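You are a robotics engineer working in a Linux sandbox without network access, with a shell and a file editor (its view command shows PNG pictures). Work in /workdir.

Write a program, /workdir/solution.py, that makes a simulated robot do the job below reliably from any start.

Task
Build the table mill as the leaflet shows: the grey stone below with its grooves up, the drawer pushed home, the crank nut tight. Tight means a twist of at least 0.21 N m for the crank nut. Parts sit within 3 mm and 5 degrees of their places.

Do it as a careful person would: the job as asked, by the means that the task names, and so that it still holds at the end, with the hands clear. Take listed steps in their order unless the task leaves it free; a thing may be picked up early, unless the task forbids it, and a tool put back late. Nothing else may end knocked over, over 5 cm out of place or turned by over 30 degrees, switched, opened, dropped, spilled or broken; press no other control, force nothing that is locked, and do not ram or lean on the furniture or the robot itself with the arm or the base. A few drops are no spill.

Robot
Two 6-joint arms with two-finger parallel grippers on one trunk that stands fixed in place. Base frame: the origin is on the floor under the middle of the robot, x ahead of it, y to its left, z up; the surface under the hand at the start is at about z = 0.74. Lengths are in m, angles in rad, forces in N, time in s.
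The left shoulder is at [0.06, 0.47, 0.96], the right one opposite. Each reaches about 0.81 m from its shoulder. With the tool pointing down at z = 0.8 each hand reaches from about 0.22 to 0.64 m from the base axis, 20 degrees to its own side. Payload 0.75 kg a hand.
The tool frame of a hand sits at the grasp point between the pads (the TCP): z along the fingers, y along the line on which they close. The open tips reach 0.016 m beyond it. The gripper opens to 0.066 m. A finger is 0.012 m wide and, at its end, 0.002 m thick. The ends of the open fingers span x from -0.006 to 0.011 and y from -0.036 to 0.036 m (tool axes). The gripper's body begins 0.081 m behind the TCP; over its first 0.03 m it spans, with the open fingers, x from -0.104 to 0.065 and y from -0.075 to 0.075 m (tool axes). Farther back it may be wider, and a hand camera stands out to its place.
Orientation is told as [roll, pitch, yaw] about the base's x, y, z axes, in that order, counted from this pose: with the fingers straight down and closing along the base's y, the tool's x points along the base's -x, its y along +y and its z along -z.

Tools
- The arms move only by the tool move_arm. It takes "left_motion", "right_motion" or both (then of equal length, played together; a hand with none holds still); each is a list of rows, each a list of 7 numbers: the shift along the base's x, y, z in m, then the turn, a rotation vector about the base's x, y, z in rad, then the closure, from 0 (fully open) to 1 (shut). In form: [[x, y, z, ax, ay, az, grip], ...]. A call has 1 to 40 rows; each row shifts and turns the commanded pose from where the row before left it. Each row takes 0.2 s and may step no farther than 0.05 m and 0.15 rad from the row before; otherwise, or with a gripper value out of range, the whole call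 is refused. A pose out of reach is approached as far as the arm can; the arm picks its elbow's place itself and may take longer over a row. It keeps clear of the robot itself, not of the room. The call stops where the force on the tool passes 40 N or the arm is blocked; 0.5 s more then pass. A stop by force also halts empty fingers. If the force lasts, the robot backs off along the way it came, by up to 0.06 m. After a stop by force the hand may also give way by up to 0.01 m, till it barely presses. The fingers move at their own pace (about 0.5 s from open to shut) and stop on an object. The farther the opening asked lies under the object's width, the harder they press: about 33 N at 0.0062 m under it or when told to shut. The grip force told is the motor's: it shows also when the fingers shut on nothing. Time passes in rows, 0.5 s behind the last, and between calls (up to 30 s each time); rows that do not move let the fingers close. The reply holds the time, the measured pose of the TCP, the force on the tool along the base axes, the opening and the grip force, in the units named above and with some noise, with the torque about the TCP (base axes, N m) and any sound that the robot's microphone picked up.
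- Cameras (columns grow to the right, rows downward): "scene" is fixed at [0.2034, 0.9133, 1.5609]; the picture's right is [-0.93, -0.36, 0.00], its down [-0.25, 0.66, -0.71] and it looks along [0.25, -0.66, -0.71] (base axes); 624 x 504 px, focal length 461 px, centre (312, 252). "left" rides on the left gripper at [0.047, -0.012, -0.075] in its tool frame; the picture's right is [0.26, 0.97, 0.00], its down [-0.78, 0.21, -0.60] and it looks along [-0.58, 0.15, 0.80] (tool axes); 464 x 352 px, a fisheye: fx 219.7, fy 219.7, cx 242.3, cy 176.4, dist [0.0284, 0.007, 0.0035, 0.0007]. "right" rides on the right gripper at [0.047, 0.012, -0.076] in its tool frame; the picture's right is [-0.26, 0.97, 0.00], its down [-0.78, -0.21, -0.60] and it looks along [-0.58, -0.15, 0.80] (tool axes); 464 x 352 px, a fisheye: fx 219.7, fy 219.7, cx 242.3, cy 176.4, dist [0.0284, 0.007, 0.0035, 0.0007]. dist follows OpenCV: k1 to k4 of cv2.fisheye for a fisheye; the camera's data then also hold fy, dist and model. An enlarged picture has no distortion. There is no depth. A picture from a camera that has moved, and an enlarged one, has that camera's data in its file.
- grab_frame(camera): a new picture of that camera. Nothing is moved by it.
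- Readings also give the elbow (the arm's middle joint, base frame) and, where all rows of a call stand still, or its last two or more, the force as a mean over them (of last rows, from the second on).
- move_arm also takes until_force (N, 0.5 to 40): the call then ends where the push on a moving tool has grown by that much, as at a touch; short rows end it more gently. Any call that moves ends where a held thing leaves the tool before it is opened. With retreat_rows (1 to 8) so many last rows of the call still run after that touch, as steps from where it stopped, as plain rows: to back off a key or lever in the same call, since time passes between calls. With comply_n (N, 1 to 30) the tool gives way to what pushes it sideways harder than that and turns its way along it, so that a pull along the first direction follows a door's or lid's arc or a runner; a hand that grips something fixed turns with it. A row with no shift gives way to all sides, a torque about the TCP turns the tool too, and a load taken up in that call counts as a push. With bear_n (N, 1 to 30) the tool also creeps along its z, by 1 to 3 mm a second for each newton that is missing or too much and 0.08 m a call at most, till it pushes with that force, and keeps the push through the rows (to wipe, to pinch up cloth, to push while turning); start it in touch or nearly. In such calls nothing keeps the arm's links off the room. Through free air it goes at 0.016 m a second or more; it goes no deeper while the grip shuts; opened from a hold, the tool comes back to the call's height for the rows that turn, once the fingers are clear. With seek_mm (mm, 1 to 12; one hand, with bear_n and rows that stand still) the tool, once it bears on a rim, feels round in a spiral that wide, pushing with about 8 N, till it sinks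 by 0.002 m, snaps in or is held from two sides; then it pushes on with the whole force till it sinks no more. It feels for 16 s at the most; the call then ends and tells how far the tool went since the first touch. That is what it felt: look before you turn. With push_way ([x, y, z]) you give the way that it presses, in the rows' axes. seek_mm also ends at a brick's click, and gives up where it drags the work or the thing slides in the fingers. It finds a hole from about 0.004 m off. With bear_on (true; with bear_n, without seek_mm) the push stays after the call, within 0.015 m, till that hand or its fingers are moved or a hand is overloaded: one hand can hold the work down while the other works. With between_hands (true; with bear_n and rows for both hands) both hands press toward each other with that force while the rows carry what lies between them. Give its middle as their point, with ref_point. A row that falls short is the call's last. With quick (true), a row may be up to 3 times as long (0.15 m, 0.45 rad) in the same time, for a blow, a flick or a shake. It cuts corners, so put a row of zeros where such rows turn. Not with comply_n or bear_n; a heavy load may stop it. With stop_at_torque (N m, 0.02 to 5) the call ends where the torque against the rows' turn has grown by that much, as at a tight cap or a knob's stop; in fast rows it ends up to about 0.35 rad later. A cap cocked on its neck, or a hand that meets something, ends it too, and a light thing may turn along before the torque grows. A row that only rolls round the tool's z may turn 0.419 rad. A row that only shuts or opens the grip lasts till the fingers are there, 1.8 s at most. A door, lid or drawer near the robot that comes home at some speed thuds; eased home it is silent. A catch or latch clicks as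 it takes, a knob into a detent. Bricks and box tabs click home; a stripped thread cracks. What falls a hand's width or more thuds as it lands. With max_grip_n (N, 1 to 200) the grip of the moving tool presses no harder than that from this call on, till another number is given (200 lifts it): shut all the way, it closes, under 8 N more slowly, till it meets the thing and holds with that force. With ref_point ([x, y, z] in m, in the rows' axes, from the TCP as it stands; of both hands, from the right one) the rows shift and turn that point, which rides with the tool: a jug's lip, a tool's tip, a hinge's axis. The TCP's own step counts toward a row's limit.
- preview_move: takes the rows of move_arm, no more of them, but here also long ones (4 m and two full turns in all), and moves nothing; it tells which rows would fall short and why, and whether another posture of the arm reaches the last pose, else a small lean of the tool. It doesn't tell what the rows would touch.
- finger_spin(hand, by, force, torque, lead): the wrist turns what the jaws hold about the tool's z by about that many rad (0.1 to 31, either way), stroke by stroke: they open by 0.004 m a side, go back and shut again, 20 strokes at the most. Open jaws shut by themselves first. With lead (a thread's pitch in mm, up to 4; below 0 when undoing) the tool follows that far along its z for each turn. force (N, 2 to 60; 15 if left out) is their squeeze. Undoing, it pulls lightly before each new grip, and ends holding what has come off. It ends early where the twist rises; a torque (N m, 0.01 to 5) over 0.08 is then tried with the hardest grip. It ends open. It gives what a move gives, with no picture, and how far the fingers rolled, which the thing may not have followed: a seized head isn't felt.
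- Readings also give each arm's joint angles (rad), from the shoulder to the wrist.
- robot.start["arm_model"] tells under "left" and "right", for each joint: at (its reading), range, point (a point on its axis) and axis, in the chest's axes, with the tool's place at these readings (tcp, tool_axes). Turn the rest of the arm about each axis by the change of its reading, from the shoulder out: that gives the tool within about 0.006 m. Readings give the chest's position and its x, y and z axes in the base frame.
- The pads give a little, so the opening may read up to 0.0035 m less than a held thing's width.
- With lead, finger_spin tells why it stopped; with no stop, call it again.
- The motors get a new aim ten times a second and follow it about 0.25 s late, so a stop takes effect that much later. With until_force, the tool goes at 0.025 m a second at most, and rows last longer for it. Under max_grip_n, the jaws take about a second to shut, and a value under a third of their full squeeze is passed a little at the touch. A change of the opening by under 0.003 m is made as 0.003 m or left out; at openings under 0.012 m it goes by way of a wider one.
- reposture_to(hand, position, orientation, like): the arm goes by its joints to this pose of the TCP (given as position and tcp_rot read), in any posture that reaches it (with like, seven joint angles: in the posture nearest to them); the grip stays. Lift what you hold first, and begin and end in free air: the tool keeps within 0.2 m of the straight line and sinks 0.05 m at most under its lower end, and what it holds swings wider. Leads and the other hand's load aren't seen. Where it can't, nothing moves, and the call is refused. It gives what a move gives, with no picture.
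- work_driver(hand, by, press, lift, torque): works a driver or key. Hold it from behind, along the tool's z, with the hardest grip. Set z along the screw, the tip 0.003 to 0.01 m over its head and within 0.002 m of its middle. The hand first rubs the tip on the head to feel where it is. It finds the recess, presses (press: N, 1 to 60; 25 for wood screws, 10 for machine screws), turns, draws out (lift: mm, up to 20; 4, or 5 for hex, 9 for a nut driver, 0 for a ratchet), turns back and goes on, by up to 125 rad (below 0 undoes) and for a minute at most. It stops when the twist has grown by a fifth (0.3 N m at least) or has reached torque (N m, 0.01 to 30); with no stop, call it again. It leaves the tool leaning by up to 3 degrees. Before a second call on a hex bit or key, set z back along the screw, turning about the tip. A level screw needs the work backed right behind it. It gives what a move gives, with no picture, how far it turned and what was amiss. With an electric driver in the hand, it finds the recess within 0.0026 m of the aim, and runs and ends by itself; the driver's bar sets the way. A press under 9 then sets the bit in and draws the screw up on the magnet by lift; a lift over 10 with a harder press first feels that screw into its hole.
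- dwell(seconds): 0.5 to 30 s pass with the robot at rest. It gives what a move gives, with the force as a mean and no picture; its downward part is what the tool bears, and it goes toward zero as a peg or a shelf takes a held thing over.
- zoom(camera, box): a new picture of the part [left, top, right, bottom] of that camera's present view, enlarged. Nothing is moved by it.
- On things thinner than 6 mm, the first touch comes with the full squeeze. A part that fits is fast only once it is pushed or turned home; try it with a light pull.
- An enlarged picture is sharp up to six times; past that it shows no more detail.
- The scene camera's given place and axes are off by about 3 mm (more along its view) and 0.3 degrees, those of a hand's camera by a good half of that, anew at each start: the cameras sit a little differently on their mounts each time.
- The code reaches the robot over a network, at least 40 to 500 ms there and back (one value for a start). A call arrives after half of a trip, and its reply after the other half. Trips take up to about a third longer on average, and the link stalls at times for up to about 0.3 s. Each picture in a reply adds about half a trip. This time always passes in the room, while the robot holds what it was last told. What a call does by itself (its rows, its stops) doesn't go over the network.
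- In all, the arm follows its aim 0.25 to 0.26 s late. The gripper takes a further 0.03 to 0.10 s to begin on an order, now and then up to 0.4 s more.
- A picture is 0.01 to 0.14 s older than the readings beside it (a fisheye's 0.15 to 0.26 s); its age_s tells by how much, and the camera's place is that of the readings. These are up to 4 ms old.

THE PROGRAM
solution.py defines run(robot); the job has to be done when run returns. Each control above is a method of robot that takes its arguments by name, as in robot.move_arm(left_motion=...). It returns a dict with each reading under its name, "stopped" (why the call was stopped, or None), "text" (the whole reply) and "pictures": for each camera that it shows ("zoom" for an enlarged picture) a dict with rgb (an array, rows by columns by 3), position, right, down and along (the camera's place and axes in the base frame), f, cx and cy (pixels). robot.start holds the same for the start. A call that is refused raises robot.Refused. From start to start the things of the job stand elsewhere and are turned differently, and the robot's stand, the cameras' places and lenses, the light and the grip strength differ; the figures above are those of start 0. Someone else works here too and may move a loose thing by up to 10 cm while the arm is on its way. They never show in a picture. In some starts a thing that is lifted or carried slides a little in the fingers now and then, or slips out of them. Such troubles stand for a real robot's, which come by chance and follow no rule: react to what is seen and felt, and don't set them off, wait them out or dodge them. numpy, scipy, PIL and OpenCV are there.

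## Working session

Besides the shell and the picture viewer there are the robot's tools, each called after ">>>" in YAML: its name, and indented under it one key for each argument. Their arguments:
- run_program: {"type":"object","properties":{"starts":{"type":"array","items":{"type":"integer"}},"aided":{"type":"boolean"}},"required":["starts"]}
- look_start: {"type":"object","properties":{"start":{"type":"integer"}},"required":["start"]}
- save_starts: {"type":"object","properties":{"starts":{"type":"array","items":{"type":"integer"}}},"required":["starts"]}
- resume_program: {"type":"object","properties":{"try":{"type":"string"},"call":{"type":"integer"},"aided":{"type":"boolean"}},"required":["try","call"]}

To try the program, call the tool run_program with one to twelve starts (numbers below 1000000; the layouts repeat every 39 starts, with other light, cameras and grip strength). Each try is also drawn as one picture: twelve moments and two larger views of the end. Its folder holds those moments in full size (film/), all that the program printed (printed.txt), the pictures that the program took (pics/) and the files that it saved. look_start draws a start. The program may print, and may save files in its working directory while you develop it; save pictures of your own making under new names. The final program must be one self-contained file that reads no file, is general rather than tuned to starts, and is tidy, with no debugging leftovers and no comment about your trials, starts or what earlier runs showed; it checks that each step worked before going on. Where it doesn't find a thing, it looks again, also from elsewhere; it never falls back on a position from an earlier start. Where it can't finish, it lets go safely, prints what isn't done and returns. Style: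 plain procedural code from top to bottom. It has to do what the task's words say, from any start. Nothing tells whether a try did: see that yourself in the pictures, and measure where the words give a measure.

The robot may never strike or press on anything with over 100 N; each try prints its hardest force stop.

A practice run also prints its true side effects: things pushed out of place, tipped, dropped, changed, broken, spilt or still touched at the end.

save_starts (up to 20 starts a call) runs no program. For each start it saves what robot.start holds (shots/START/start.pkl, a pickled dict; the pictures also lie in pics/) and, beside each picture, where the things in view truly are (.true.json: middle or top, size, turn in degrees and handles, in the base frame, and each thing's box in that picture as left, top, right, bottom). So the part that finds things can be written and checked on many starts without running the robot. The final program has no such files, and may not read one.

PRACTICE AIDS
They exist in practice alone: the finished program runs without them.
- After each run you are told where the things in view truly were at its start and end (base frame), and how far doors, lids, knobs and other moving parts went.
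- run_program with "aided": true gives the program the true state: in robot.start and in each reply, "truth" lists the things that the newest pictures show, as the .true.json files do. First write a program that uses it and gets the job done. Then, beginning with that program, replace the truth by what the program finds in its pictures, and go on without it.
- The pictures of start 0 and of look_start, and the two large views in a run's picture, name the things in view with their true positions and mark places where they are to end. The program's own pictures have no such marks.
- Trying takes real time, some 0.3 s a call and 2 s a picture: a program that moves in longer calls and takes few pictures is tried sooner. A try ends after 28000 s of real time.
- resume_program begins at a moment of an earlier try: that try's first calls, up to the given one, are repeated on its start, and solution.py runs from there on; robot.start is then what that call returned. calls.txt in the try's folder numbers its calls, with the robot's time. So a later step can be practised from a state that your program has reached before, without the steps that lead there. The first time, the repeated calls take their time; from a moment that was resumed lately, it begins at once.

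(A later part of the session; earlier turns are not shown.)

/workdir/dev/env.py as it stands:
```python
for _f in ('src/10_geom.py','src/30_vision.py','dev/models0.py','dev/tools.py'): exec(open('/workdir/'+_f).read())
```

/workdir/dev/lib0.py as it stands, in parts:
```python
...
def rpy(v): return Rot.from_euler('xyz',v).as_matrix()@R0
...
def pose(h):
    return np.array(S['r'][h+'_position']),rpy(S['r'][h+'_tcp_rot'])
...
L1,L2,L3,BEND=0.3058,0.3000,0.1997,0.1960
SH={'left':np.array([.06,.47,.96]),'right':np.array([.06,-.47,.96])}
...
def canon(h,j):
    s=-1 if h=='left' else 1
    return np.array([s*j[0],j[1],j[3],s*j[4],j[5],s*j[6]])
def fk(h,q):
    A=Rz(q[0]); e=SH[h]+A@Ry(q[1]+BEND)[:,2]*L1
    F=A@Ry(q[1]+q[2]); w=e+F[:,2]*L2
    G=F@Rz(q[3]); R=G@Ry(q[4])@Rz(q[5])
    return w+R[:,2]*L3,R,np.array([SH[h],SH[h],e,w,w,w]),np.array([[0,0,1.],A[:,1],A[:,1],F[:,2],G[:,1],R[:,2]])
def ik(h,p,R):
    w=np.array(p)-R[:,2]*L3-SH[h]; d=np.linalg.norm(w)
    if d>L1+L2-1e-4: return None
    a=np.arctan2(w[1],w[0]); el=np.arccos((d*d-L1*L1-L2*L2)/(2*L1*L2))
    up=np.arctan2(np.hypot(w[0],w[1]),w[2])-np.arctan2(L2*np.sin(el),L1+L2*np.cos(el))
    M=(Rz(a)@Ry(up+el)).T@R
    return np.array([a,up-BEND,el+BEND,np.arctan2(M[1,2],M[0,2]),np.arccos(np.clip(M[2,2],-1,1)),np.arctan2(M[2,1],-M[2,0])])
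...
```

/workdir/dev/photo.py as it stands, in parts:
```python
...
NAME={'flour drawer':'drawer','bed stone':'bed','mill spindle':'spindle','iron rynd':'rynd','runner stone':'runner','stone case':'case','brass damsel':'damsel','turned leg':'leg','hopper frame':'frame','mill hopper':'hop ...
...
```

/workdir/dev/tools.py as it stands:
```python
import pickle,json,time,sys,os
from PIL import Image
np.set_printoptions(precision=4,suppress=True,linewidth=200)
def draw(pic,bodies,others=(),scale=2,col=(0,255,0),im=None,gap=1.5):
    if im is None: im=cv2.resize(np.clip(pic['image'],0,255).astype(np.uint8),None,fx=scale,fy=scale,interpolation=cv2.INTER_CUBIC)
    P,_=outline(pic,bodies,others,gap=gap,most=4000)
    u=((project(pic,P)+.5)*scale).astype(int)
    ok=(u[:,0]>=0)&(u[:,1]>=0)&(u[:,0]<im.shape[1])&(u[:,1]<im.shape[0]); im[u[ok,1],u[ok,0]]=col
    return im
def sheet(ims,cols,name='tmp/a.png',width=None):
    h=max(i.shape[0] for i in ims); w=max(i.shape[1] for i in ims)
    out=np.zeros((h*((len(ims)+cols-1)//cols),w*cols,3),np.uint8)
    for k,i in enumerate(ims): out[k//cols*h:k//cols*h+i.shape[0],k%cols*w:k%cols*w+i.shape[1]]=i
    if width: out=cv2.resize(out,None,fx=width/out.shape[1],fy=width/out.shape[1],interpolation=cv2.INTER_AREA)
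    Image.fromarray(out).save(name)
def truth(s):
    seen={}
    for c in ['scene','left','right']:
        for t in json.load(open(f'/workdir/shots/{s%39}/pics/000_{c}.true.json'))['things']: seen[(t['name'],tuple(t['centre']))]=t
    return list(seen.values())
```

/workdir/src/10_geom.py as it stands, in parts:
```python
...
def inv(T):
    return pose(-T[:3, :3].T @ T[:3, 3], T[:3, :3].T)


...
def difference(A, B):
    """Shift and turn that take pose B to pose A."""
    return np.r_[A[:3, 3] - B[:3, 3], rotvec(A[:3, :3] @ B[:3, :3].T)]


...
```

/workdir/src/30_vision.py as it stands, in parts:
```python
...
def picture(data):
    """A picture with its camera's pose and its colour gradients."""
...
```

>>> run_program:
  starts: [0,1,2]

```text
start 0: the program ran to its end; ended at 151 s after 133 calls; force stops 0; side effects: none; picture: runs/011_start0/film.png
truly, at the start (base frame, m): flour drawer middle [0.305, -0.043, 0.768], turned 116.0 degrees; bed stone middle [0.597, 0.356, 0.764], turned -52.0 degrees; mill spindle middle [0.35, 0.52, 0.784], turned -90.0 degrees; iron rynd middle [0.296, 0.436, 0.759], turned 98.0 degrees; runner stone middle [0.424, 0.34, 0.767], turned 158.0 degrees; stone case middle [0.54, 0.53, 0.789], turned -103.0 degrees; brass damsel middle [0.393, 0.47, 0.779], turned 149.0 degrees; turned leg middle [0.35, -0.165, 0.817], turned -90.0 degrees; turned leg middle [0.35, -0.215, 0.817], turned -90.0 degrees; turned leg middle [0.35, -0.265, 0.817], turned -90.0 degrees; turned leg middle [0.35, -0.315, 0.817], turned -90.0 degrees; hopper frame middle [0.521, -0.32, 0.758], turned 8.0 degrees; mill hopper middle [0.627, -0.109, 0.788], turned -151.0 degrees; hopper lid middle [0.455, -0.075, 0.767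], turned -90.0 degrees; crank handle middle [0.292, 0.558, 0.775], turned 65.0 degrees; crank nut middle [0.36, 0.025, 0.761], turned -90.0 degrees
truly, at the end (base frame, m): flour drawer middle [0.305, -0.043, 0.768], turned 116.0 degrees; bed stone middle [0.597, 0.356, 0.764], turned -52.0 degrees; mill spindle middle [0.35, 0.52, 0.784], turned -90.0 degrees; iron rynd middle [0.296, 0.436, 0.759], turned 98.0 degrees; runner stone middle [0.424, 0.34, 0.767], turned 158.0 degrees; stone case middle [0.54, 0.53, 0.789], turned -103.0 degrees; brass damsel middle [0.393, 0.47, 0.779], turned 149.0 degrees; turned leg middle [0.35, -0.165, 0.817], turned -90.0 degrees; turned leg middle [0.35, -0.215, 0.817], turned -90.0 degrees; turned leg middle [0.35, -0.265, 0.817], turned -90.0 degrees; turned leg middle [0.35, -0.315, 0.817], turned -90.0 degrees; hopper frame middle [0.521, -0.32, 0.758], turned 8.0 degrees; mill hopper middle [0.627, -0.109, 0.788], turned -151.0 degrees; hopper lid middle [0.455, -0.075, 0.767], turned -90.0 degrees; crank handle middle [0.292, 0.558, 0.775], turned 65.0 degrees; crank nut middle [0.36, 0.025, 0.761], turned -90.0 degrees
/workdir/runs/011_start0 vm 2 True
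left hand would fall short: row 2 (row 2: the arm is stretched; short by 0.384 m and 0.0 rad; no clear posture reaches the last pose from here)
t: 76.0
left_position: [0.3469, 0.3997, 0.9342]
left_tcp_rot: [0.012, -0.099, -0.536]
left_wrist_force: [-2.9, -0.6, 0.0]
left_mean force: [-2.32, -0.39, 0.22]
left_ft_torque: [-0.09, -0.06, 0.15]
left_width: 0.0659
left_gripper_force: 0.1
left_joint angles: [0.227, -0.175, 0.0, 2.204, 0.023, 1.014, -0.319]
left_elbow: [0.0672, 0.4679, 1.2659]
right_position: [0.3439, -0.0774, 1.0367]
right_tcp_rot: [-0.017, 0.019, 0.005]
right_wrist_force: [-0.2, -0.1, -0.6]
right_mean force: [0.02, 0.02, -0.06]
right_ft_torque: [-0.01, -0.03, -0.03]
right_width: 0.0659
right_gripper_force: 0.0
right_joint angles: [0.942, 0.483, 0.0, 0.958, 0.005, 1.726, 0.937]
right_elbow: [0.173, -0.3139, 1.1981]
chest position: [-0.0001, 0.0, 0.9599]
chest axes: [[1.0, 0.0, 0.0], [0.0, 1.0, 0.0], [0.0, 0.0, 1.0]]
t: 151.4
left_position: [0.3467, 0.4008, 0.9331]
left_tcp_rot: [0.012, -0.096, -0.538]
left_wrist_force: [-0.2, -0.4, -0.7]
left_mean force: [-0.05, -0.11, 0.16]
left_ft_torque: [0.01, -0.01, 0.04]
left_width: 0.0659
left_gripper_force: 0.0
left_joint angles: [0.225, -0.171, 0.0, 2.204, 0.021, 1.014, -0.323]
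left_elbow: [0.0672, 0.4679, 1.2659]
right_position: [0.3486, -0.4013, 0.9373]
right_tcp_rot: [0.044, -0.099, -0.067]
right_wrist_force: [2.2, -0.7, 0.9]
right_mean force: [2.47, -0.31, 0.87]
right_ft_torque: [-0.03, -0.11, 0.06]
right_width: 0.0659
right_gripper_force: 0.1
right_joint angles: [0.225, -0.18, 0.0, 2.197, 0.017, 1.016, 0.281]
right_elbow: [0.0649, -0.469, 1.2659]
chest position: [-0.0001, 0.0, 0.9599]
chest axes: [[1.0, 0.0, 0.0], [0.0, 1.0, 0.0], [0.0, 0.0, 1.0]]

start 1: the program ran to its end; ended at 128 s after 133 calls; force stops 0; side effects: none; picture: runs/011_start1/film.png
truly, at the start (base frame, m): flour drawer middle [0.348, -0.08, 0.768], turned -90.0 degrees; bed stone middle [0.578, 0.381, 0.764], turned -179.0 degrees; mill spindle middle [0.35, 0.52, 0.784], turned -90.0 degrees; iron rynd middle [0.275, 0.506, 0.757], turned -17.0 degrees; runner stone middle [0.415, 0.335, 0.767], turned -90.0 degrees; stone case middle [0.464, 0.552, 0.789], turned -89.0 degrees; brass damsel middle [0.299, 0.422, 0.779], turned 154.0 degrees; turned leg middle [0.35, -0.165, 0.817], turned -90.0 degrees; turned leg middle [0.35, -0.215, 0.817], turned -90.0 degrees; turned leg middle [0.35, -0.265, 0.817], turned -90.0 degrees; turned leg middle [0.35, -0.315, 0.817], turned -90.0 degrees; hopper frame middle [0.571, -0.333, 0.758], turned 105.0 degrees; mill hopper middle [0.565, -0.105, 0.788], turned -90.0 degrees; hopper lid middle [0.455, -0.075, 0.767], turned -90.0 degrees; crank handle middle [0.289, 0.182, 0.775], turned 122.0 degrees; crank nut middle [0.36, 0.025, 0.761], turned -90.0 degrees
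truly, at the end (base frame, m): flour drawer middle [0.348, -0.08, 0.768], turned -90.0 degrees; bed stone middle [0.578, 0.381, 0.764], turned -179.0 degrees; mill spindle middle [0.35, 0.52, 0.784], turned -90.0 degrees; iron rynd middle [0.275, 0.506, 0.757], turned -17.0 degrees; runner stone middle [0.415, 0.335, 0.767], turned -90.0 degrees; stone case middle [0.464, 0.552, 0.789], turned -89.0 degrees; brass damsel middle [0.299, 0.422, 0.779], turned 154.0 degrees; turned leg middle [0.35, -0.165, 0.817], turned -90.0 degrees; turned leg middle [0.35, -0.215, 0.817], turned -90.0 degrees; turned leg middle [0.35, -0.265, 0.817], turned -90.0 degrees; turned leg middle [0.35, -0.315, 0.817], turned -90.0 degrees; hopper frame middle [0.571, -0.333, 0.758], turned 105.0 degrees; mill hopper middle [0.565, -0.105, 0.788], turned -90.0 degrees; hopper lid middle [0.455, -0.075, 0.767], turned -90.0 degrees; crank handle middle [0.289, 0.182, 0.775], turned 122.0 degrees; crank nut middle [0.36, 0.025, 0.761], turned -90.0 degrees
/workdir/runs/011_start1 vm 2 True
left hand would fall short: row 2 (row 2: joint 5 at its end (1 is at the shoulder); short by 0.367 m and 0.0 rad; no clear posture reaches the last pose from here)
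t: 63.9
left_position: [0.3485, 0.4007, 0.9319]
left_tcp_rot: [0.011, -0.096, -0.541]
left_wrist_force: [1.4, 0.5, 1.4]
left_mean force: [1.22, -0.31, 1.45]
left_ft_torque: [-0.05, 0.05, -0.01]
left_width: 0.066
left_gripper_force: 0.1
left_joint angles: [0.223, -0.164, 0.0, 2.201, 0.023, 1.011, -0.328]
left_elbow: [0.0701, 0.468, 1.2659]
right_position: [0.3491, -0.036, 0.9821]
right_tcp_rot: [-0.019, 0.017, 0.009]
right_wrist_force: [0.4, 0.3, 0.6]
right_mean force: [0.12, 0.19, 0.1]
right_ft_torque: [0.0, -0.02, -0.01]
right_width: 0.066
right_gripper_force: 0.1
right_joint angles: [0.981, 0.641, 0.0, 0.873, 0.005, 1.653, 0.972]
right_elbow: [0.1859, -0.2808, 1.165]
chest position: [-0.0001, 0.0001, 0.9598]
chest axes: [[1.0, 0.0, 0.0], [0.0, 1.0, 0.0], [0.0, 0.0, 1.0]]
t: 128.3
left_position: [0.3474, 0.4011, 0.9309]
left_tcp_rot: [0.011, -0.093, -0.54]
left_wrist_force: [-0.3, -0.3, -0.1]
left_mean force: [-0.04, 0.01, 0.01]
left_ft_torque: [-0.04, 0.01, -0.02]
left_width: 0.066
left_gripper_force: 0.1
left_joint angles: [0.223, -0.162, 0.0, 2.204, 0.021, 1.011, -0.328]
left_elbow: [0.0701, 0.468, 1.2659]
right_position: [0.3487, -0.3998, 0.9392]
right_tcp_rot: [0.047, -0.103, -0.065]
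right_wrist_force: [-0.3, -1.0, 1.5]
right_mean force: [0.36, -0.99, 1.15]
right_ft_torque: [-0.01, -0.1, 0.06]
right_width: 0.066
right_gripper_force: 0.0
right_joint angles: [0.229, -0.185, 0.0, 2.196, 0.017, 1.019, 0.281]
right_elbow: [0.0631, -0.469, 1.2661]
chest position: [-0.0001, 0.0001, 0.9598]
chest axes: [[1.0, 0.0, 0.0], [0.0, 1.0, 0.0], [0.0, 0.0, 1.0]]

start 2: the program ran to its end; ended at 178 s after 133 calls; force stops 0; side effects: none; picture: runs/011_start2/film.png
truly, at the start (base frame, m): flour drawer middle [0.348, -0.08, 0.768], turned -90.0 degrees; bed stone middle [0.523, 0.332, 0.764], turned -113.0 degrees; mill spindle middle [0.35, 0.52, 0.784], turned -90.0 degrees; iron rynd middle [0.274, 0.525, 0.757], turned -107.0 degrees; runner stone middle [0.316, 0.407, 0.767], turned 72.0 degrees; stone case middle [0.532, 0.512, 0.789], turned 14.0 degrees; brass damsel middle [0.4, 0.494, 0.779], turned 163.0 degrees; turned leg middle [0.35, -0.165, 0.817], turned -90.0 degrees; turned leg middle [0.35, -0.215, 0.817], turned -90.0 degrees; turned leg middle [0.35, -0.265, 0.817], turned -90.0 degrees; turned leg middle [0.35, -0.315, 0.817], turned -90.0 degrees; hopper frame middle [0.49, -0.339, 0.758], turned 155.0 degrees; mill hopper middle [0.565, -0.105, 0.788], turned -90.0 degrees; hopper lid middle [0.455, -0.075, 0.767], turned -90.0 degrees; crank handle middle [0.305, 0.277, 0.775], turned 128.0 degrees; crank nut middle [0.36, 0.025, 0.761], turned -90.0 degrees
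truly, at the end (base frame, m): flour drawer middle [0.348, -0.08, 0.768], turned -90.0 degrees; bed stone middle [0.523, 0.332, 0.764], turned -113.0 degrees; mill spindle middle [0.35, 0.52, 0.784], turned -90.0 degrees; iron rynd middle [0.274, 0.525, 0.757], turned -107.0 degrees; runner stone middle [0.316, 0.407, 0.767], turned 72.0 degrees; stone case middle [0.532, 0.512, 0.789], turned 14.0 degrees; brass damsel middle [0.4, 0.494, 0.779], turned 163.0 degrees; turned leg middle [0.35, -0.165, 0.817], turned -90.0 degrees; turned leg middle [0.35, -0.215, 0.817], turned -90.0 degrees; turned leg middle [0.35, -0.265, 0.817], turned -90.0 degrees; turned leg middle [0.35, -0.315, 0.817], turned -90.0 degrees; hopper frame middle [0.49, -0.339, 0.758], turned 155.0 degrees; mill hopper middle [0.565, -0.105, 0.788], turned -90.0 degrees; hopper lid middle [0.455, -0.075, 0.767], turned -90.0 degrees; crank handle middle [0.305, 0.277, 0.775], turned 128.0 degrees; crank nut middle [0.36, 0.025, 0.761], turned -90.0 degrees
/workdir/runs/011_start2 vm 2 True
left hand would fall short: row 2 (row 2: the arm is stretched; short by 0.389 m and 0.0 rad; no clear posture reaches the last pose from here)
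t: 88.7
left_position: [0.3472, 0.3984, 0.9339]
left_tcp_rot: [0.007, -0.098, -0.534]
left_wrist_force: [-0.4, -0.8, -0.5]
left_mean force: [0.09, -1.18, 0.2]
left_ft_torque: [-0.03, 0.0, 0.1]
left_width: 0.066
left_gripper_force: 0.1
left_joint angles: [0.229, -0.169, 0.0, 2.199, 0.026, 1.016, -0.318]
left_elbow: [0.0682, 0.468, 1.266]
right_position: [0.2861, -0.0306, 1.0388]
right_tcp_rot: [-0.021, 0.01, 0.005]
right_wrist_force: [0.7, -0.2, 0.8]
right_mean force: [0.08, 0.2, 0.0]
right_ft_torque: [-0.02, 0.0, -0.01]
right_width: 0.066
right_gripper_force: 0.1
right_joint angles: [1.096, 0.531, 0.0, 0.874, 0.0, 1.761, 1.089]
right_elbow: [0.1531, -0.2899, 1.1889]
chest position: [0.0002, -0.0001, 0.9599]
chest axes: [[1.0, 0.0, 0.0], [0.0, 1.0, 0.0], [0.0, 0.0, 1.0]]
t: 177.5
left_position: [0.3471, 0.4002, 0.9335]
left_tcp_rot: [0.009, -0.096, -0.532]
left_wrist_force: [0.3, -0.6, 0.4]
left_mean force: [-0.1, -0.08, 0.15]
left_ft_torque: [0.0, -0.01, 0.02]
left_width: 0.066
left_gripper_force: 0.0
left_joint angles: [0.223, -0.169, 0.0, 2.201, 0.024, 1.018, -0.321]
left_elbow: [0.0682, 0.468, 1.266]
right_position: [0.348, -0.402, 0.9379]
right_tcp_rot: [0.045, -0.093, -0.063]
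right_wrist_force: [0.4, -0.9, -0.7]
right_mean force: [1.4, -0.77, 0.3]
right_ft_torque: [-0.06, -0.09, 0.11]
right_width: 0.066
right_gripper_force: 0.1
right_joint angles: [0.22, -0.18, 0.0, 2.196, 0.021, 1.025, 0.271]
right_elbow: [0.0648, -0.4691, 1.2661]
chest position: [0.0002, -0.0001, 0.9599]
chest axes: [[1.0, 0.0, 0.0], [0.0, 1.0, 0.0], [0.0, 0.0, 1.0]]
```

```bash
cd /workdir && cat > tmp/j1.py <<'EOF'
exec(open('dev/lib0.py').read())
np.set_printoptions(precision=1,suppress=True,linewidth=220)
for s in (0,):
    L=pickle.load(open(f'runs/011_start{s}/log.pkl','rb'))
    for i,(h,t,q,r) in enumerate(L[:64]):
        qr=ik(h,r[h+'_position'],rpy(r[h+'_tcp_rot']))
        if i%32==0: q0=q; print(h,q*1e3)
        p,R,_,_=fk(h,q)
        print(f'{t:6.1f} {(q-q0)[0]/.6*1e3:5.0f}',(qr-q)*1e3,(np.array(r[h+'_position'])-p)*1e3,np.array(r[h+'_wrist_force']))
EOF
python3 tmp/j1.py
```

```text
left [-550.4  279.8 1654.2   -0.   707.6  300. ]
   4.0     0 [  5.5  -0.8  -0.7 -34.8   5.4  33.3] [-1.5 -1.1  0.2] [ 0.4 -1.1  1.1]
   5.0    30 [  5.5  -6.    1.2 -39.8   1.4  32.7] [-1.8 -2.1  2.3] [ 0.3 -0.5  3.6]
   5.9    40 [  4.4  -5.7   1.2 -34.2   2.5  25.2] [-1.9 -1.8  2. ] [ 0.8 -0.4  2.1]
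   6.8    45 [  4.5  -7.6   4.6 -35.2  -0.7  27.7] [-2.3 -1.8  2. ] [-0.6 -1.1  2.6]
   7.7    47 [  3.8  -5.9   3.  -36.6   3.5  33.4] [-2.9 -2.1  1.4] [-1.8  0.3  2.3]
   8.6    48 [  7.4  -6.1   1.5 -41.5   4.5  40.4] [-2.1 -1.3  1.9] [ 0.1 -0.4  1.1]
   9.6    49 [  6.1  -4.3   3.4 -34.6   8.6  34.4] [-3.2 -0.3  0.1] [-5.2  2.5 -0.1]
  10.5    49 [  6.1  -3.1   1.4 -34.8  11.6  34.9] [-3.2 -0.3 -0. ] [-4.7  2.   0.4]
  11.4    49 [  6.1  -3.1   1.4 -34.8  11.6  34.9] [-3.2 -0.3 -0. ] [-3.3  1.6  1.1]
  12.4    45 [  8.3  -0.3   4.2 -24.3   9.2  30.6] [-2.3  2.2 -2.1] [ 2.4 -0.7  0.8]
  13.3    40 [ 11.6   2.1   7.9 -31.   14.7  39.8] [-3.9  4.  -5.1] [-2.9  2.4 -0.4]
  14.2    35 [ 13.6   5.3   9.5 -32.8  13.2  40.4] [-3.8  4.8 -7.1] [-3.7  3.  -1.7]
  15.2    30 [ 10.7   8.1  10.7 -23.8  12.9  32. ] [-4.1  4.8 -9. ] [-1.6  2.2 -1.2]
  16.2    25 [ 13.7  11.4  12.3 -30.5   6.4  40.3] [ -3.2   5.1 -10.7] [-1.6  1.1 -2. ]
  17.2    20 [ 15.3  14.4  10.2 -36.9  14.3  44.1] [ -3.9   5.4 -12.1] [-0.4  1.  -3.3]
  18.3    15 [ 10.2  15.8  10.3 -27.9  12.   28.8] [ -4.1   4.1 -12.8] [ 0.9 -0.2 -3.1]
  19.3    10 [ 13.2  17.5  10.6 -26.9  10.6  38. ] [ -3.    5.5 -13.7] [ 1.7 -0.1 -2.8]
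  20.2     5 [ 13.8  16.   13.9 -32.8  10.1  44.7] [ -3.8   5.5 -14.1] [ 1.3  0.4 -3. ]
  21.1     0 [ 15.3  17.5  12.1 -38.6  12.2  46. ] [ -3.6   5.4 -14.5] [ 1.6 -0.4 -3.8]
  22.1    -5 [ 11.1  13.6  16.3 -29.8  -0.1  34.6] [ -3.    4.1 -13. ] [ 4.2 -1.7 -2.7]
  23.1   -10 [ 12.7  15.6  17.3 -31.7   4.7  42.5] [ -3.6   5.1 -15. ] [ 0.8  0.7 -4.2]
  24.0   -20 [ 13.1  18.9  15.2 -32.4   8.7  41.9] [ -3.4   5.3 -16.4] [ 1.3  0.3 -3.5]
  25.0   -30 [ 13.1  20.2  11.8 -37.9   9.8  49. ] [ -2.8   4.2 -16. ] [ 1.4 -0.4 -4.2]
  25.9   -30 [ 12.6  19.3  12.  -36.7   8.3  45.7] [ -2.7   4.  -15.5] [ 1.7  1.  -3.6]
  26.8   -10 [  5.4   6.9   2.9 -41.3   1.5  33.1] [-2.1 -1.6 -4.7] [ 3.3 -1.9  0.8]
  27.8     0 [  4.7   2.1  -0.2 -36.5   3.6  26. ] [-1.7 -1.7 -1.3] [ 1.9 -1.7  1.5]
  28.7    10 [  6.9  -4.2   6.2 -42.4  -2.5  35.6] [-2.1 -1.1  0.1] [ 1.5 -1.7  2.5]
  29.6    20 [  6.1  -7.    0.4 -39.3   6.8  27.7] [-2.2 -1.3  2.8] [-1.2 -0.6  2.6]
  30.6     0 [ 11.1   4.7  13.2 -29.3   6.9  38.5] [-3.3  4.2 -7.9] [-1.3  0.8 -1.8]
  31.5   -20 [ 10.5  16.1  18.3 -30.1   7.2  36.8] [ -4.5   4.7 -16. ] [ 1.   0.7 -3.7]
  32.5     0 [  5.6   5.1   3.6 -40.9   2.4  34.5] [-2.5 -1.3 -4.1] [ 2.2 -1.3  0.5]
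  38.2     0 [  6.    4.    6.3 -33.6   4.   32.7] [-2.8  0.2 -4.7] [ 2.7 -1.5  0.9]
left [-236.8 -158.6 2203.2   -0.   997.   300. ]
  42.1     0 [  7.7   0.6  -1.5 -26.   10.4  26.4] [-2.  -1.7  0.1] [ 5.4 -2.  -1. ]
  43.0    30 [  7.1 -16.1  -6.3 -24.6   9.9  16. ] [ 0.2 -2.3  6.1] [ 0.6 -0.8  2.5]
  44.0    40 [  4.3 -17.   -6.7 -20.9  12.7  12.9] [-0.1 -2.4  6.3] [ 0.5 -0.2  1.8]
  44.9    45 [  8.7 -17.3  -4.1 -25.7  14.8  20.8] [-1.4 -1.8  5.6] [ 0.8 -1.3  1.7]
  45.8    47 [  7.7 -15.1  -5.1 -24.3  17.4  20. ] [-1.6 -1.8  5.3] [-1.5 -0.2  1.6]
  46.8    48 [  7.4 -15.2  -5.9 -24.9  17.3  19.5] [-1.4 -2.   5.5] [-1.  -1.9  1.1]
  47.7    49 [  6.9 -16.8  -2.7 -25.4  14.8  19.5] [-2.  -2.1  5.1] [ 1.2 -0.7  2.6]
  48.6    49 [  8.  -17.1  -2.  -25.4  14.4  18.5] [-2.1 -1.8  5. ] [ 0.6 -0.8  3.3]
  49.5    49 [  7.9 -17.2  -1.5 -25.4  14.   18.4] [-2.2 -1.8  4.9] [ 0.9 -0.2  2.5]
  50.5    45 [ 10.9 -14.2   0.6 -20.2  17.9  25.3] [-3.4  0.2  3.6] [0.4 0.4 0.3]
  51.4    40 [ 14.  -11.8   3.6 -19.3  23.1  28.9] [-5.3  1.7  2.2] [-2.   1.9 -1. ]
  52.4    35 [ 15.4  -8.3   6.2 -19.5  22.8  28.3] [-6.2  2.3  0.6] [-0.4  1.1 -1.9]
  53.3    30 [ 14.9  -5.6   7.  -22.4  18.4  30.1] [-5.8  1.6 -0.4] [-0.1 -0.2 -1.9]
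  54.2    25 [ 14.9  -4.6   9.8 -19.2  15.8  25.5] [-6.1  2.3 -1.5] [ 0.7  0.8 -3.3]
  55.1    20 [ 13.4  -5.   11.1 -20.2  14.2  25.5] [-6.3  1.8 -1.8] [ 0.1  0.  -3.9]
  56.2    15 [ 10.6  -3.1   9.1 -18.   17.   21.8] [-6.3  1.4 -1.8] [ 0.7 -0.1 -3.9]
  57.2    10 [ 12.9  -2.9  11.8 -21.5  12.   25. ] [-6.1  1.5 -2.6] [ 0.9  1.9 -3.4]
  58.1     5 [ 13.8  -1.7  10.9 -22.3  12.   25.5] [-5.8  1.6 -2.7] [ 1.3  0.4 -3.4]
  59.0     0 [  8.6  -2.    9.6 -17.2  16.2  26.9] [-6.3  1.1 -2.4] [ 0.5  1.1 -4.4]
  59.9    -5 [ 11.3  -1.7   8.8 -19.5  17.3  26.1] [-6.1  1.5 -2.3] [ 1.7  0.3 -3.1]
  60.9   -10 [ 14.3  -0.9  10.8 -20.3  13.5  29. ] [-5.8  2.3 -3.1] [ 0.2  1.2 -4.2]
  62.0   -20 [ 16.5   3.5   8.2 -20.7  18.7  31.5] [-5.8  3.  -3.9] [ 1.   1.  -3.7]
  62.9   -30 [ 13.   -0.3   8.6 -19.9  17.9  25.9] [-5.8  2.2 -3. ] [ 1.5  0.1 -2.8]
  63.8   -30 [ 14.2  -2.3   9.1 -24.9  15.5  27.9] [-5.5  1.7 -2.4] [ 1.3 -0.6 -2.9]
  64.8   -10 [  9.  -13.6  -3.8 -28.2  13.6  21.2] [-1.5 -1.7  5. ] [-0.9  0.   0.7]
  65.7     0 [  4.9 -16.9  -4.8 -23.3  12.7  16.6] [-1.  -2.3  6.2] [ 0.9 -1.1  2.6]
  66.6    10 [  9.3 -16.1  -6.4 -28.8  18.1  23.6] [-1.4 -1.9  6.2] [-0.6 -0.1  2.6]
  67.5    20 [  3.9 -18.8  -6.4 -21.2  16.3  15.2] [-1.  -2.3  6.9] [ 0.  -1.5  2.6]
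  68.5     0 [ 17.3  -6.8   5.9 -23.1  21.1  37.5] [-5.5  2.5 -0. ] [-3.4  2.2 -2.2]
  69.4   -20 [ 19.9  -3.5  13.8 -21.8  13.   37.4] [-6.1  4.  -3.3] [ 1.1  1.4 -3.5]
  70.3     0 [  9.5 -15.6   0.5 -24.9  15.9  20.3] [-3.1 -0.7  4.2] [-2.8  0.1  0.4]
  76.0     0 [  9.1 -15.1  -0.1 -21.8  17.3  18.3] [-3.1 -0.3  4.2] [-2.9 -0.6  0. ]
```

```bash
cd /workdir && cat > tmp/j2.py <<'EOF'
exec(open('dev/lib0.py').read()); _fk=fk; _pose=pose
exec(open('dev/env.py').read())
np.set_printoptions(precision=2,suppress=True,linewidth=220)
o=pickle.load(open(f'runs/009_start7/cal.pkl','rb'))
for h in ('left','right'):
    D=[d for d in o if d['h']==h]
    X=[inv(pose(d['r'][h+'_position'],rpy(d['r'][h+'_tcp_rot'])))@picture(d['f'])['T'] for d in D]
    X0=pose(np.mean([x[:3,3] for x in X],0),Rotation.from_matrix([x[:3,:3] for x in X]).mean().as_matrix())
    E=[];F=[];G=[]
    for d in D:
        r=d['r']; Tr=pose(r[h+'_position'],rpy(r[h+'_tcp_rot'])); Tc=picture(d['f'])['T']@inv(X0)
        qr=ik(h,Tr[:3,3],Tr[:3,:3]); qc=ik(h,Tc[:3,3],Tc[:3,:3]); qj=canon(h,r[h+'_joint angles'])
        e=np.array(r[h+'_elbow'])-SH[h]; qe=np.array([np.arctan2(e[1],e[0]),np.arctan2(np.hypot(*e[:2]),e[2])-BEND])
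        E.append(difference(Tr,Tc)); F.append(np.r_[qr-qj,qc-qj]); G.append(np.r_[qr[:2]-qe,qc[:2]-qe,qj[:2]-qe] if e[:2]@e[:2]>.05**2 else np.full(6,np.nan))
    print(h,'read-cam',np.std(E,0)*1e3); print(' read-joints, cam-joints',np.std(F,0)*1e3); print(' vs elbow',np.nanstd(G,0)*1e3, np.nanmean(G,0)*1e3)
print(D[0]['f'].keys(),D[0]['f']['position'],D[0]['f']['right'])
L=pickle.load(open(f'runs/011_start0/log.pkl','rb'))
for i,(h,t,q,r) in enumerate(L[:32]):
    e=np.array(r[h+'_elbow'])-SH[h]; qe=np.array([np.arctan2(e[1],e[0]),np.arctan2(np.hypot(*e[:2]),e[2])-BEND])
    if i==0: q0=q
    print(f'{t:6.1f} {(q-q0)[0]/.6*1e3:5.0f}',(qe-q[:2])*1e3,(canon(h,r[h+'_joint angles'])-q)*1e3)
EOF
python3 tmp/j2.py
```

```text
left read-cam [0.25 0.51 0.21 0.81 0.7  0.77]
 read-joints, cam-joints [0.63 1.1  1.53 1.29 1.34 1.15 0.96 1.52 2.65 1.14 1.34 1.13]
 vs elbow [2.48 1.16 2.6  1.72 2.32 1.17] [-0.55  0.18  0.04  1.7  -0.55  0.02]
right read-cam [0.19 0.26 0.18 0.73 0.69 0.68]
 read-joints, cam-joints [0.61 0.99 1.31 1.39 1.19 1.48 0.8  0.89 1.46 0.93 0.97 1.03]
 vs elbow [2.3  0.84 2.53 1.15 2.36 1.18] [ 0.35 -0.05  0.58 -0.8   0.31  0.01]
dict_keys(['position', 'right', 'down', 'along', 'f', 'cx', 'cy', 'fy', 'dist', 'model', 'age_s', 'rgb']) [ 0.3  -0.01  0.97] [-0.71  0.7  -0.03]
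   4.0     0 [4.1 0.5] [  5.39  -0.78   0.78 -35.     4.41  35.  ]
   5.0    30 [ 5.97 -5.84] [  5.39  -6.78   1.78 -40.     1.41  34.  ]
   5.9    40 [ 6.9  -5.46] [  4.39  -5.78   2.78 -34.     2.41  26.  ]
   6.8    45 [ 3.9  -8.46] [  5.39  -6.78   2.78 -34.5    1.91  26.5 ]
   7.7    47 [ 7.63 -6.88] [  4.19  -5.98   3.58 -37.5    3.91  34.5 ]
   8.6    48 [ 7.03 -7.48] [  6.59  -6.58   2.98 -39.     2.41  38.  ]
   9.6    49 [ 9.19 -4.03] [  5.99  -4.18   2.38 -35.5   10.91  36.5 ]
  10.5    49 [ 9.19 -4.03] [  5.99  -4.18   2.38 -35.5   10.91  36.5 ]
  11.4    49 [ 9.19 -4.03] [  5.99  -4.18   2.38 -35.5   10.91  36.5 ]
  12.4    45 [11.59 -1.63] [  8.39  -1.78   4.78 -25.5    9.91  33.5 ]
  13.3    40 [14.59  1.37] [ 11.39   1.22   7.78 -30.    16.41  40.  ]
  14.2    35 [10.49  5.91] [ 12.39   4.22   8.78 -31.5   12.91  40.5 ]
  15.2    30 [13.49  8.91] [ 10.39   7.22   9.78 -24.    13.41  34.  ]
  16.2    25 [16.49 11.91] [ 13.39  10.22  11.78 -30.5    6.91  41.5 ]
  17.2    20 [17.29 12.29] [ 16.39  13.22  10.78 -37.    14.41  44.  ]
  18.3    15 [13.8  16.88] [ 10.39  16.22   8.78 -27.5   13.91  31.5 ]
  19.3    10 [13.7  16.24] [ 13.39  18.22   9.78 -27.    12.41  39.  ]
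  20.2     5 [13.11 16.12] [ 13.39  17.22  12.78 -33.5   10.91  45.5 ]
  21.1     0 [11.75 17.18] [ 14.39  17.22  12.78 -37.    11.41  44.  ]
  22.1    -5 [12.01 15.62] [ 10.39  14.22  15.78 -29.5    2.91  35.5 ]
  23.1   -10 [11.76 16.39] [ 11.39  16.22  16.78 -30.     5.41  41.  ]
  24.0   -20 [14.24 18.88] [ 12.39  18.22  15.78 -31.     8.41  41.  ]
  25.0   -30 [13.04 17.89] [ 13.39  21.22  11.78 -35.    11.41  47.  ]
  25.9   -30 [13.04 17.89] [ 13.39  19.22  11.78 -35.    11.41  47.  ]
  26.8   -10 [2.83 8.17] [  4.39   7.22   0.78 -39.     3.41  31.  ]
  27.8     0 [3.25 0.75] [  4.39   1.22   0.78 -37.     4.41  26.  ]
  28.7    10 [ 8.96 -3.76] [  6.39  -2.78   6.78 -39.    -1.59  34.  ]
  29.6    20 [ 4.26 -6.21] [  6.39  -7.78   0.78 -37.     6.41  26.  ]
  30.6     0 [8.51 4.68] [ 11.39   4.22  12.78 -30.     8.41  39.  ]
  31.5   -20 [10.03 15.82] [ 10.39  16.22  17.78 -29.     8.41  35.  ]
  32.5     0 [7.9  5.13] [  5.39   4.22   3.78 -40.     2.41  35.  ]
  38.2     0 [7.9  5.13] [  5.39   4.22   5.78 -33.     6.41  35.  ]
```

```bash
cd /workdir && cat > tmp/j3.py <<'EOF'
exec(open('dev/lib0.py').read())
np.set_printoptions(precision=1,suppress=True,linewidth=220)
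for s in (0,1,2):
    L=pickle.load(open(f'runs/011_start{s}/log.pkl','rb'))
    for b in range(4):
        D=L[b*32+1:b*32+31]; h=D[0][0]
        Q=np.array([d[2] for d in D]); R=np.array([ik(h,d[3][h+'_position'],rpy(d[3][h+'_tcp_rot'])) for d in D])
        out=[]
        for j in range(6):
            best=None
            for band in np.arange(0,.03,.0005):
                y=Q[0,j]-band; Y=[]
                for q in Q[:,j]: y=np.clip(y,q-band,q+band); Y.append(y)
                e=R[:,j]-Y
                if best is None or e.std()<best[0]: best=(e.std(),band,e.mean())
            out.append(best)
        out=np.array(out)*1e3; print(s,h,'band',out[:,1],'res',out[:,0],'bias',out[:,2], 'creep',(ik(h,L[b*32+31][3][h+'_position'],rpy(L[b*32+31][3][h+'_tcp_rot']))-ik(h,L[b*32+30][3][h+'_position'],rpy(L[b*32+30][3][h+'_tcp_rot'])))*1e3)
EOF
python3 tmp/j3.py; python3 - <<'EOF'
import pickle,numpy as np
np.set_printoptions(precision=3,suppress=True,linewidth=220)
for s in range(0,39,4):
    r=pickle.load(open(f'/workdir/shots/{s}/start.pkl','rb'))
    print(s,r['left_position'],r['left_tcp_rot'],r['right_position'],r['right_tcp_rot'],r['chest position'])
EOF
```

```text
0 left band [ 3.5 11.   5.5  3.   2.5  4. ] res [1.3 1.8 2.1 3.8 3.9 4.9] bias [  9.2   6.5   7.7 -34.6   6.9  36. ] creep [ 0.4 -1.1  2.6  7.2  1.6 -1.8]
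0 left band [3.5 7.5 7.  2.  1.  5. ] res [2.2 1.5 1.8 2.  2.9 3.5] bias [ 10.8  -9.5   2.9 -22.7  15.8  23.5] creep [-0.4  0.5 -0.6  3.   1.4 -2. ]
0 right band [ 5.  13.5  5.   5.   3.   3.5] res [1.5 0.7 3.  4.3 3.7 5.9] bias [ -7.2  -4.7  13.   25.4   2.  -25.6] creep [2.6 0.2 1.3 0.9 5.4 1. ]
0 right band [5.5 9.5 6.5 4.  1.5 4.5] res [1.9 2.5 3.  3.3 2.5 3.4] bias [ -8.  -21.8   1.7  15.   18.6 -15.6] creep [ 0.8 -1.1  2.9  2.   4.  -1. ]
1 left band [ 4.  12.5  5.   2.   3.   4. ] res [1.6 1.3 3.8 4.3 3.2 3.9] bias [ 10.2   7.3   8.4 -32.9   9.6  34.5] creep [ 0.7  0.  -0.7  0.5  2.5  0.5]
1 left band [4.  8.  6.5 3.  2.  5. ] res [2.1 1.9 1.9 2.4 2.5 3.4] bias [ 11.6  -6.    2.2 -22.5  17.4  23.9] creep [1.9 0.5 2.5 5.7 0.6 3. ]
1 right band [ 5.  14.5  3.5  5.   4.5  1.5] res [1.6 1.7 4.1 5.6 3.8 6.2] bias [ -4.9  -3.9   7.2  24.5   5.9 -21.5] creep [ 1.3 -0.9  2.9  3.   4.9  2.9]
1 right band [5.  9.5 6.5 4.5 2.  2.5] res [2.2 1.3 2.  3.4 2.8 4.7] bias [ -7.2 -24.5  -2.   17.9  24.1 -14.9] creep [ 0.3  0.7  2.   3.6  0.6 -1.4]
2 left band [ 6.5 12.5  3.   1.5  2.5  5.5] res [1.  1.7 3.1 3.5 5.4 3.7] bias [  9.    2.3   9.7 -35.5   9.3  34.7] creep [ 1.5  0.   3.6  0.8  0.4 -0.4]
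2 left band [ 6.  11.   4.   2.5  1.5  4. ] res [2.  3.1 3.6 2.6 2.5 3. ] bias [ 12.6 -12.    2.9 -23.6  18.8  24.5] creep [ 2.2 -0.4 -0.5  0.5  2.8  1.9]
2 right band [ 3.5 15.   5.5  5.   2.   2.5] res [2.  1.3 3.2 4.4 3.1 4.7] bias [ -8.6  -3.8  11.4  30.1   7.2 -31.6] creep [ 1.8 -0.1  1.5  1.  -0.1  2.9]
2 right band [3.5 8.5 6.5 3.5 2.5 3. ] res [1.8 2.3 2.2 3.6 3.2 4.3] bias [-11.6 -22.4   0.9  18.7  23.8 -21.8] creep [ 2.  -0.2  1.5  1.6  1.2  3.3]
0 [0.3584, 0.215, 1.0459] [0.01, 0.018, -0.003] [0.344, -0.0769, 1.0363] [-0.019, 0.014, 0.007] [-0.0001, 0.0, 0.9599]
4 [0.3749, 0.2452, 1.07] [0.014, 0.018, -0.002] [0.3391, -0.0958, 1.042] [-0.017, 0.014, 0.007] [-0.0002, 0.0, 0.9601]
8 [0.26, 0.1289, 1.0864] [0.019, 0.01, -0.002] [0.3338, -0.1147, 1.0235] [-0.018, 0.014, 0.007] [0.0, -0.0, 0.9599]
12 [0.3373, 0.1056, 1.0328] [0.019, 0.014, -0.002] [0.3127, -0.1653, 1.0988] [-0.012, 0.014, 0.005] [0.0, 0.0001, 0.9601]
16 [0.3604, 0.2116, 1.0586] [0.014, 0.016, -0.002] [0.3395, -0.0923, 0.9833] [-0.017, 0.012, 0.006] [0.0002, -0.0001, 0.9601]
20 [0.3632, 0.2063, 1.0219] [0.014, 0.017, -0.002] [0.338, -0.1013, 1.0145] [-0.018, 0.012, 0.006] [-0.0001, 0.0002, 0.9601]
24 [0.4345, 0.2945, 1.0154] [0.009, 0.019, -0.002] [0.2864, -0.0268, 1.0423] [-0.019, 0.01, 0.007] [-0.0, -0.0, 0.96]
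28 [0.379, 0.2783, 1.0559] [0.01, 0.014, -0.002] [0.3458, -0.0637, 1.0134] [-0.019, 0.014, 0.007] [0.0, 0.0001, 0.96]
32 [0.2939, 0.1981, 1.1072] [0.014, 0.014, -0.003] [0.346, -0.0626, 0.9828] [-0.017, 0.014, 0.007] [-0.0001, -0.0, 0.96]
36 [0.3029, 0.183, 1.0914] [0.016, 0.014, -0.003] [0.2858, -0.0351, 1.0625] [-0.019, 0.011, 0.009] [0.0001, -0.0001, 0.96]
```

```bash
cd /workdir && cat > tmp/tab2.py <<'EOF'
exec(open('dev/photo.py').read())
for s in range(39):
    ts=truth(s); d={}
    for t in ts: d.setdefault(NAME[t['name']],t)
    sp=d['spindle']['centre']; off=np.array([sp[0]-.35,sp[1]-.52])
    f=lambda n: ('%4d %4d %4d%s'%(d[n]['centre'][0]*1e3,d[n]['centre'][1]*1e3,d[n]['yaw'],'*%2d'%d[n]['tilt'] if d[n]['tilt'] else '   ')) if n in d else ' '*17
    if s==0: print('      '+'|'.join('%-17s'%n for n in('drawer','bed','rynd','runner','case','damsel','frame','hopper','lid','crank')))
    print('%2d'%s,'%d%3d'%tuple(np.round(off*20)),'|'.join(f(n) for n in('drawer','bed','rynd','runner','case','damsel','frame','hopper','lid','crank')))
EOF
python3 tmp/tab2.py
```

```text
      drawer           |bed              |rynd             |runner           |case             |damsel           |frame            |hopper           |lid              |crank            
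 0 0  0  305  -43  116   | 597  356  -52   | 296  436   98   | 424  340  158   | 540  530 -103   | 393  470  149   | 521 -320    8   | 627 -109 -151   | 455  -75  -90   | 292  558   65   
 1 0  0  348  -80  -90   | 578  381 -179   | 275  506  -17*28| 415  335  -90   | 464  552  -89   | 299  422  154   | 571 -333  105   | 565 -105  -90   | 455  -75  -90   | 289  182  122   
 2 0  0  348  -80  -90   | 523  332 -113   | 274  525 -107*28| 316  407   72   | 532  512   14   | 400  494  163   | 490 -339  155   | 565 -105  -90   | 455  -75  -90   | 305  277  128   
 3 0  0  315  -78   89   | 581  320  -73   | 467  449   73   | 415  335  -90   | 606  496   28   | 378  481  -88   | 588 -273   28   | 565 -105  -90   | 455  -75  -90   | 312  249  111   
 4 0 -1  306   61  105   | 612  271 -114   | 405  420  142   | 415  285  -90   | 593  461   51   | 413  483 -147   | 577 -344   79   | 582 -147 -159   | 455 -125  -90   | 286  220   89   
 5 0  0  325 -100   63   | 604  335  177   | 298  461   35   | 415  335  -90   | 581  513 -150   | 293  537  122   | 542 -264 -176   | 565 -105  -90   | 455  -75  -90   | 316  336  -90   
 6 0  0  307  -97 -135   | 612  331 -160   | 298  223   12   | 437  349   -5   | 517  500 -177   | 314  415  -15   | 595 -331 -164   | 565 -105  -90   | 455  -75  -90   | 300  504   75   
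 7 0  0  302  -45  -72   | 565  398   98   | 378  467 -178   | 415  335  -90   | 545  577  109   | 314  498  -80   | 570 -272  -66   | 565 -105  -90   | 455  -75  -90   | 316  337  -90   
 8 0 -1  334 -156  -80   | 596  303  -62   | 297  441 -101   | 444  256    0   | 551  482   83   | 397  522   12   | 561 -322   84   | 598 -152  167   | 455 -125  -90   | 326  283 -157   
 9 0  0  348  -80  -90   | 534  357 -176   | 325  585  -68*29| 415  335  -90   | 590  571 -170* 9| 291  223  143   | 513 -311   94   | 565 -105  -90   | 455  -75  -90   | 436  558   13   
10 0  0  327  -91  -67   | 636  319   82*13| 288  111  -28   | 415  335  -90   | 544  535  105   | 443  414   44   | 500 -326   99   | 605 -159 -167   | 455  -75  -90   | 309  440  107   
11 1 -3  353 -488  180   | 585  180   46   | 454  416    1   | 443  250  178   | 593  366   31   | 388  423    3   | 592 -448 -144   | 615 -255  -90   | 481 -254  -12   | 335  215  -95   
12 0  0  348  -80  -90   | 595  325   50   | 274  109 -178*26| 428  383   27   | 534  553   -4   | 334  226  -76   | 459 -320  175   | 625 -166   76   | 455  -75  -90   | 390  576  -24   
13 0  0  289  -66 -159   | 560  335  -90   | 407  565  -21   | 429  341 -157   | 592  590  155* 8| 294  539 -161   | 543 -300 -145   | 623  -99   12   | 455  -75  -90   | 305  304  -85   
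14 0  0  408 -184  174   | 560  335  -90   | 314  270 -137   | 442  340   83   | 553  564  135   | 334  614  164*91| 516 -326  -97   | 565 -105  -90   | 455  -75  -90   | 296   86  105   
15 0  0  300  -97   93   | 588  335   99   | 459  362  112   | 347  335   90   | 569  526  166   | 287  462  -44   | 572 -324 -110   | 619 -119 -178   | 483 -145   13   | 377  595   47*13
16 0 -1  334 -146  -40   | 607  300 -160   | 422  386  -92   | 415  285  -90   | 578  470  164   | 460  453  164   | 582 -386  -92   | 608 -195  138   | 455 -125  -90   | 297  170   55   
17 0  0  304  -53  141   | 622  350   -2   | 432  570 -136   | 415  335  -90   | 564  553   12   | 453  503  -86   | 520 -340  -36   | 598 -104 -159   | 455  -75  -90   | 302  554   83   
18 0  0  304  -61   83   | 612  328  -15   | 307  437 -107   | 415  335  -90   | 530  524 -157   | 281  262   91   | 495 -269  -99   | 565 -105  -90   | 455  -75  -90   | 297  110   60   
19 0  0  348  -80  -90   | 575  355  158   | 310  176   -5   | 415  335  -90   | 545  495  -90   | 532  614  179*91| 523 -290   53   | 620  -96   -1   | 455  -75  -90   | 287  499  101   
20 0  0  316 -111   98   | 593  349 -166   | 314  441   52   | 415  335  -90   | 571  530   -4   | 425  457  102   | 492 -331 -174   | 565 -105  -90   | 455  -75  -90   | 318  248   87   
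21 0  0  299  -70  -89   | 560  335  -90   | 320  329 -155   | 415  335  -90   | 583  486 -159   | 399  561  -23   | 549 -300 -133   | 600 -102   53   | 468 -101   -2   | 310  597   39*14
22 0  0  294  -72  159   | 560  335  -90   | 304  114 -168   | 433  314 -169   | 441  547  -89   | 323  487  142   | 517 -309  179   | 565 -105  -90   | 455  -75  -90   | 316  337  -90   
23 0  0  300  182   54   | 571  351  -58   | 319  470   80   | 415  335  -90   | 584  532   72   | 375  577  128   | 484 -269 -109   | 695  -82   18*69| 455  -75  -90   | 282  316  -77   
24 0  0  345 -111   97   | 546  346  176   | 294  571    6   | 415  335  -90   | 571  520   16   | 469  455   80   | 590 -260 -177   | 565 -105  -90   | 455  -75  -90   | 290  444   93   
25 0  0  333  -78   67   | 602  351   81   | 339  588  104*24| 415  335  -90   | 574  570   38   | 443  462   -5   | 577 -304 -153   | 565 -105  -90   | 455  -75  -90   | 293  446 -114   
26 1 -1  339 -123  -62   | 655  306   72   | 335  393   52   | 479  285  165   | 650  515  -56* 8| 331  472  126   | 519 -389   78   | 675 -254   89   | 497 -167  113   | 366  286  -90   
27 1 -1  336 -119  -35   | 662  280    4   | 368  391 -164   | 410  287 -107   | 617  454   44   | 446  515    9   | 580 -377   34   | 646 -144    3   | 505 -125  -90   | 308  497  -93*25
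28 0  0  288 -123  -17   | 529  369 -106   | 385  457  129   | 304  215   92   | 589  560   40* 9| 450  481  157   | 581 -279  171   | 581 -109  -94   | 440 -106  176   | 376  342  -48   
29 1 -1  339   35  -65   | 622  318 -157   | 373  197  -85   | 465  285  -90   | 579  485   77   | 404  512  114   | 542 -374   13   | 615 -155  -90   | 505 -125  -90   | 342  294  108   
30 0  0  295  -69   92   | 542  340  -15   | 316  330   56   | 415  335  -90   | 557  550 -178   | 485  429   36   | 575 -299  165   | 565 -105  -90   | 455  -75  -90   | 295  224 -106   
31 0  0  319  -86  -23   | 560  335  -90   | 395  498  -10   | 407  346  -10   | 590  552 -116*10| 308  256   -5   | 536 -311  169   | 591 -105  -24   | 455  -75  -90   | 309  133  106   
32 0  0  308  -28  179   | 587  339  -98   | 285  332  112   | 420  327   46   | 534  554 -110   | 553  421  -22   | 487 -307 -104   | 602 -136  175   | 455  -75  -90   | 315  183  -68   
33 1 -1  350  117   59   | 610  285  -90   | 322  531   -4*24| 457  349 -166   | 534  505  -89   | 350  478   29   | 628 -387   29   | 622 -183  -89   | 505 -125  -90   | 358  229  -96   
34 0  0  282  -81 -179   | 611  347  -71   | 274  456 -114*27| 415  335  -90   | 519  593 -103*10| 287  573   30   | 492 -304 -116   | 582 -107  159   | 455  -75  -90   | 316  336  -90   
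35 0  0  316  -61   22   | 611  357 -104   | 344  569  113   | 412  403 -176   | 593  556 -103* 9| 457  521  -75   | 500 -318  -79   | 629 -101 -178   | 455  -75  -90   | 316  336  -90   
36 0  0  283 -192   10   | 560  335  -90   | 291  452 -104   | 415  335  -90   | 505  476   16   | 332  558   92   | 566 -313  138   | 565 -105  -90   | 455  -75  -90   | 327  292   93   
37 0  0  348  -80  -90   | 557  374   81   | 350  445  -90   | 415  335  -90   | 488  532  127   | 295  532  -13   | 539 -326   67   | 627 -101   37   | 455  -75  -90   | 332  324   90   
38 0  0  332  -86  106   | 560  335  -90   | 301  239   57   | 411  345   72   | 578  516  -27   | 410  452   92   | 586 -312 -162   | 586  -96  -19   | 455  -75  -90   | 293  363  -85   
```

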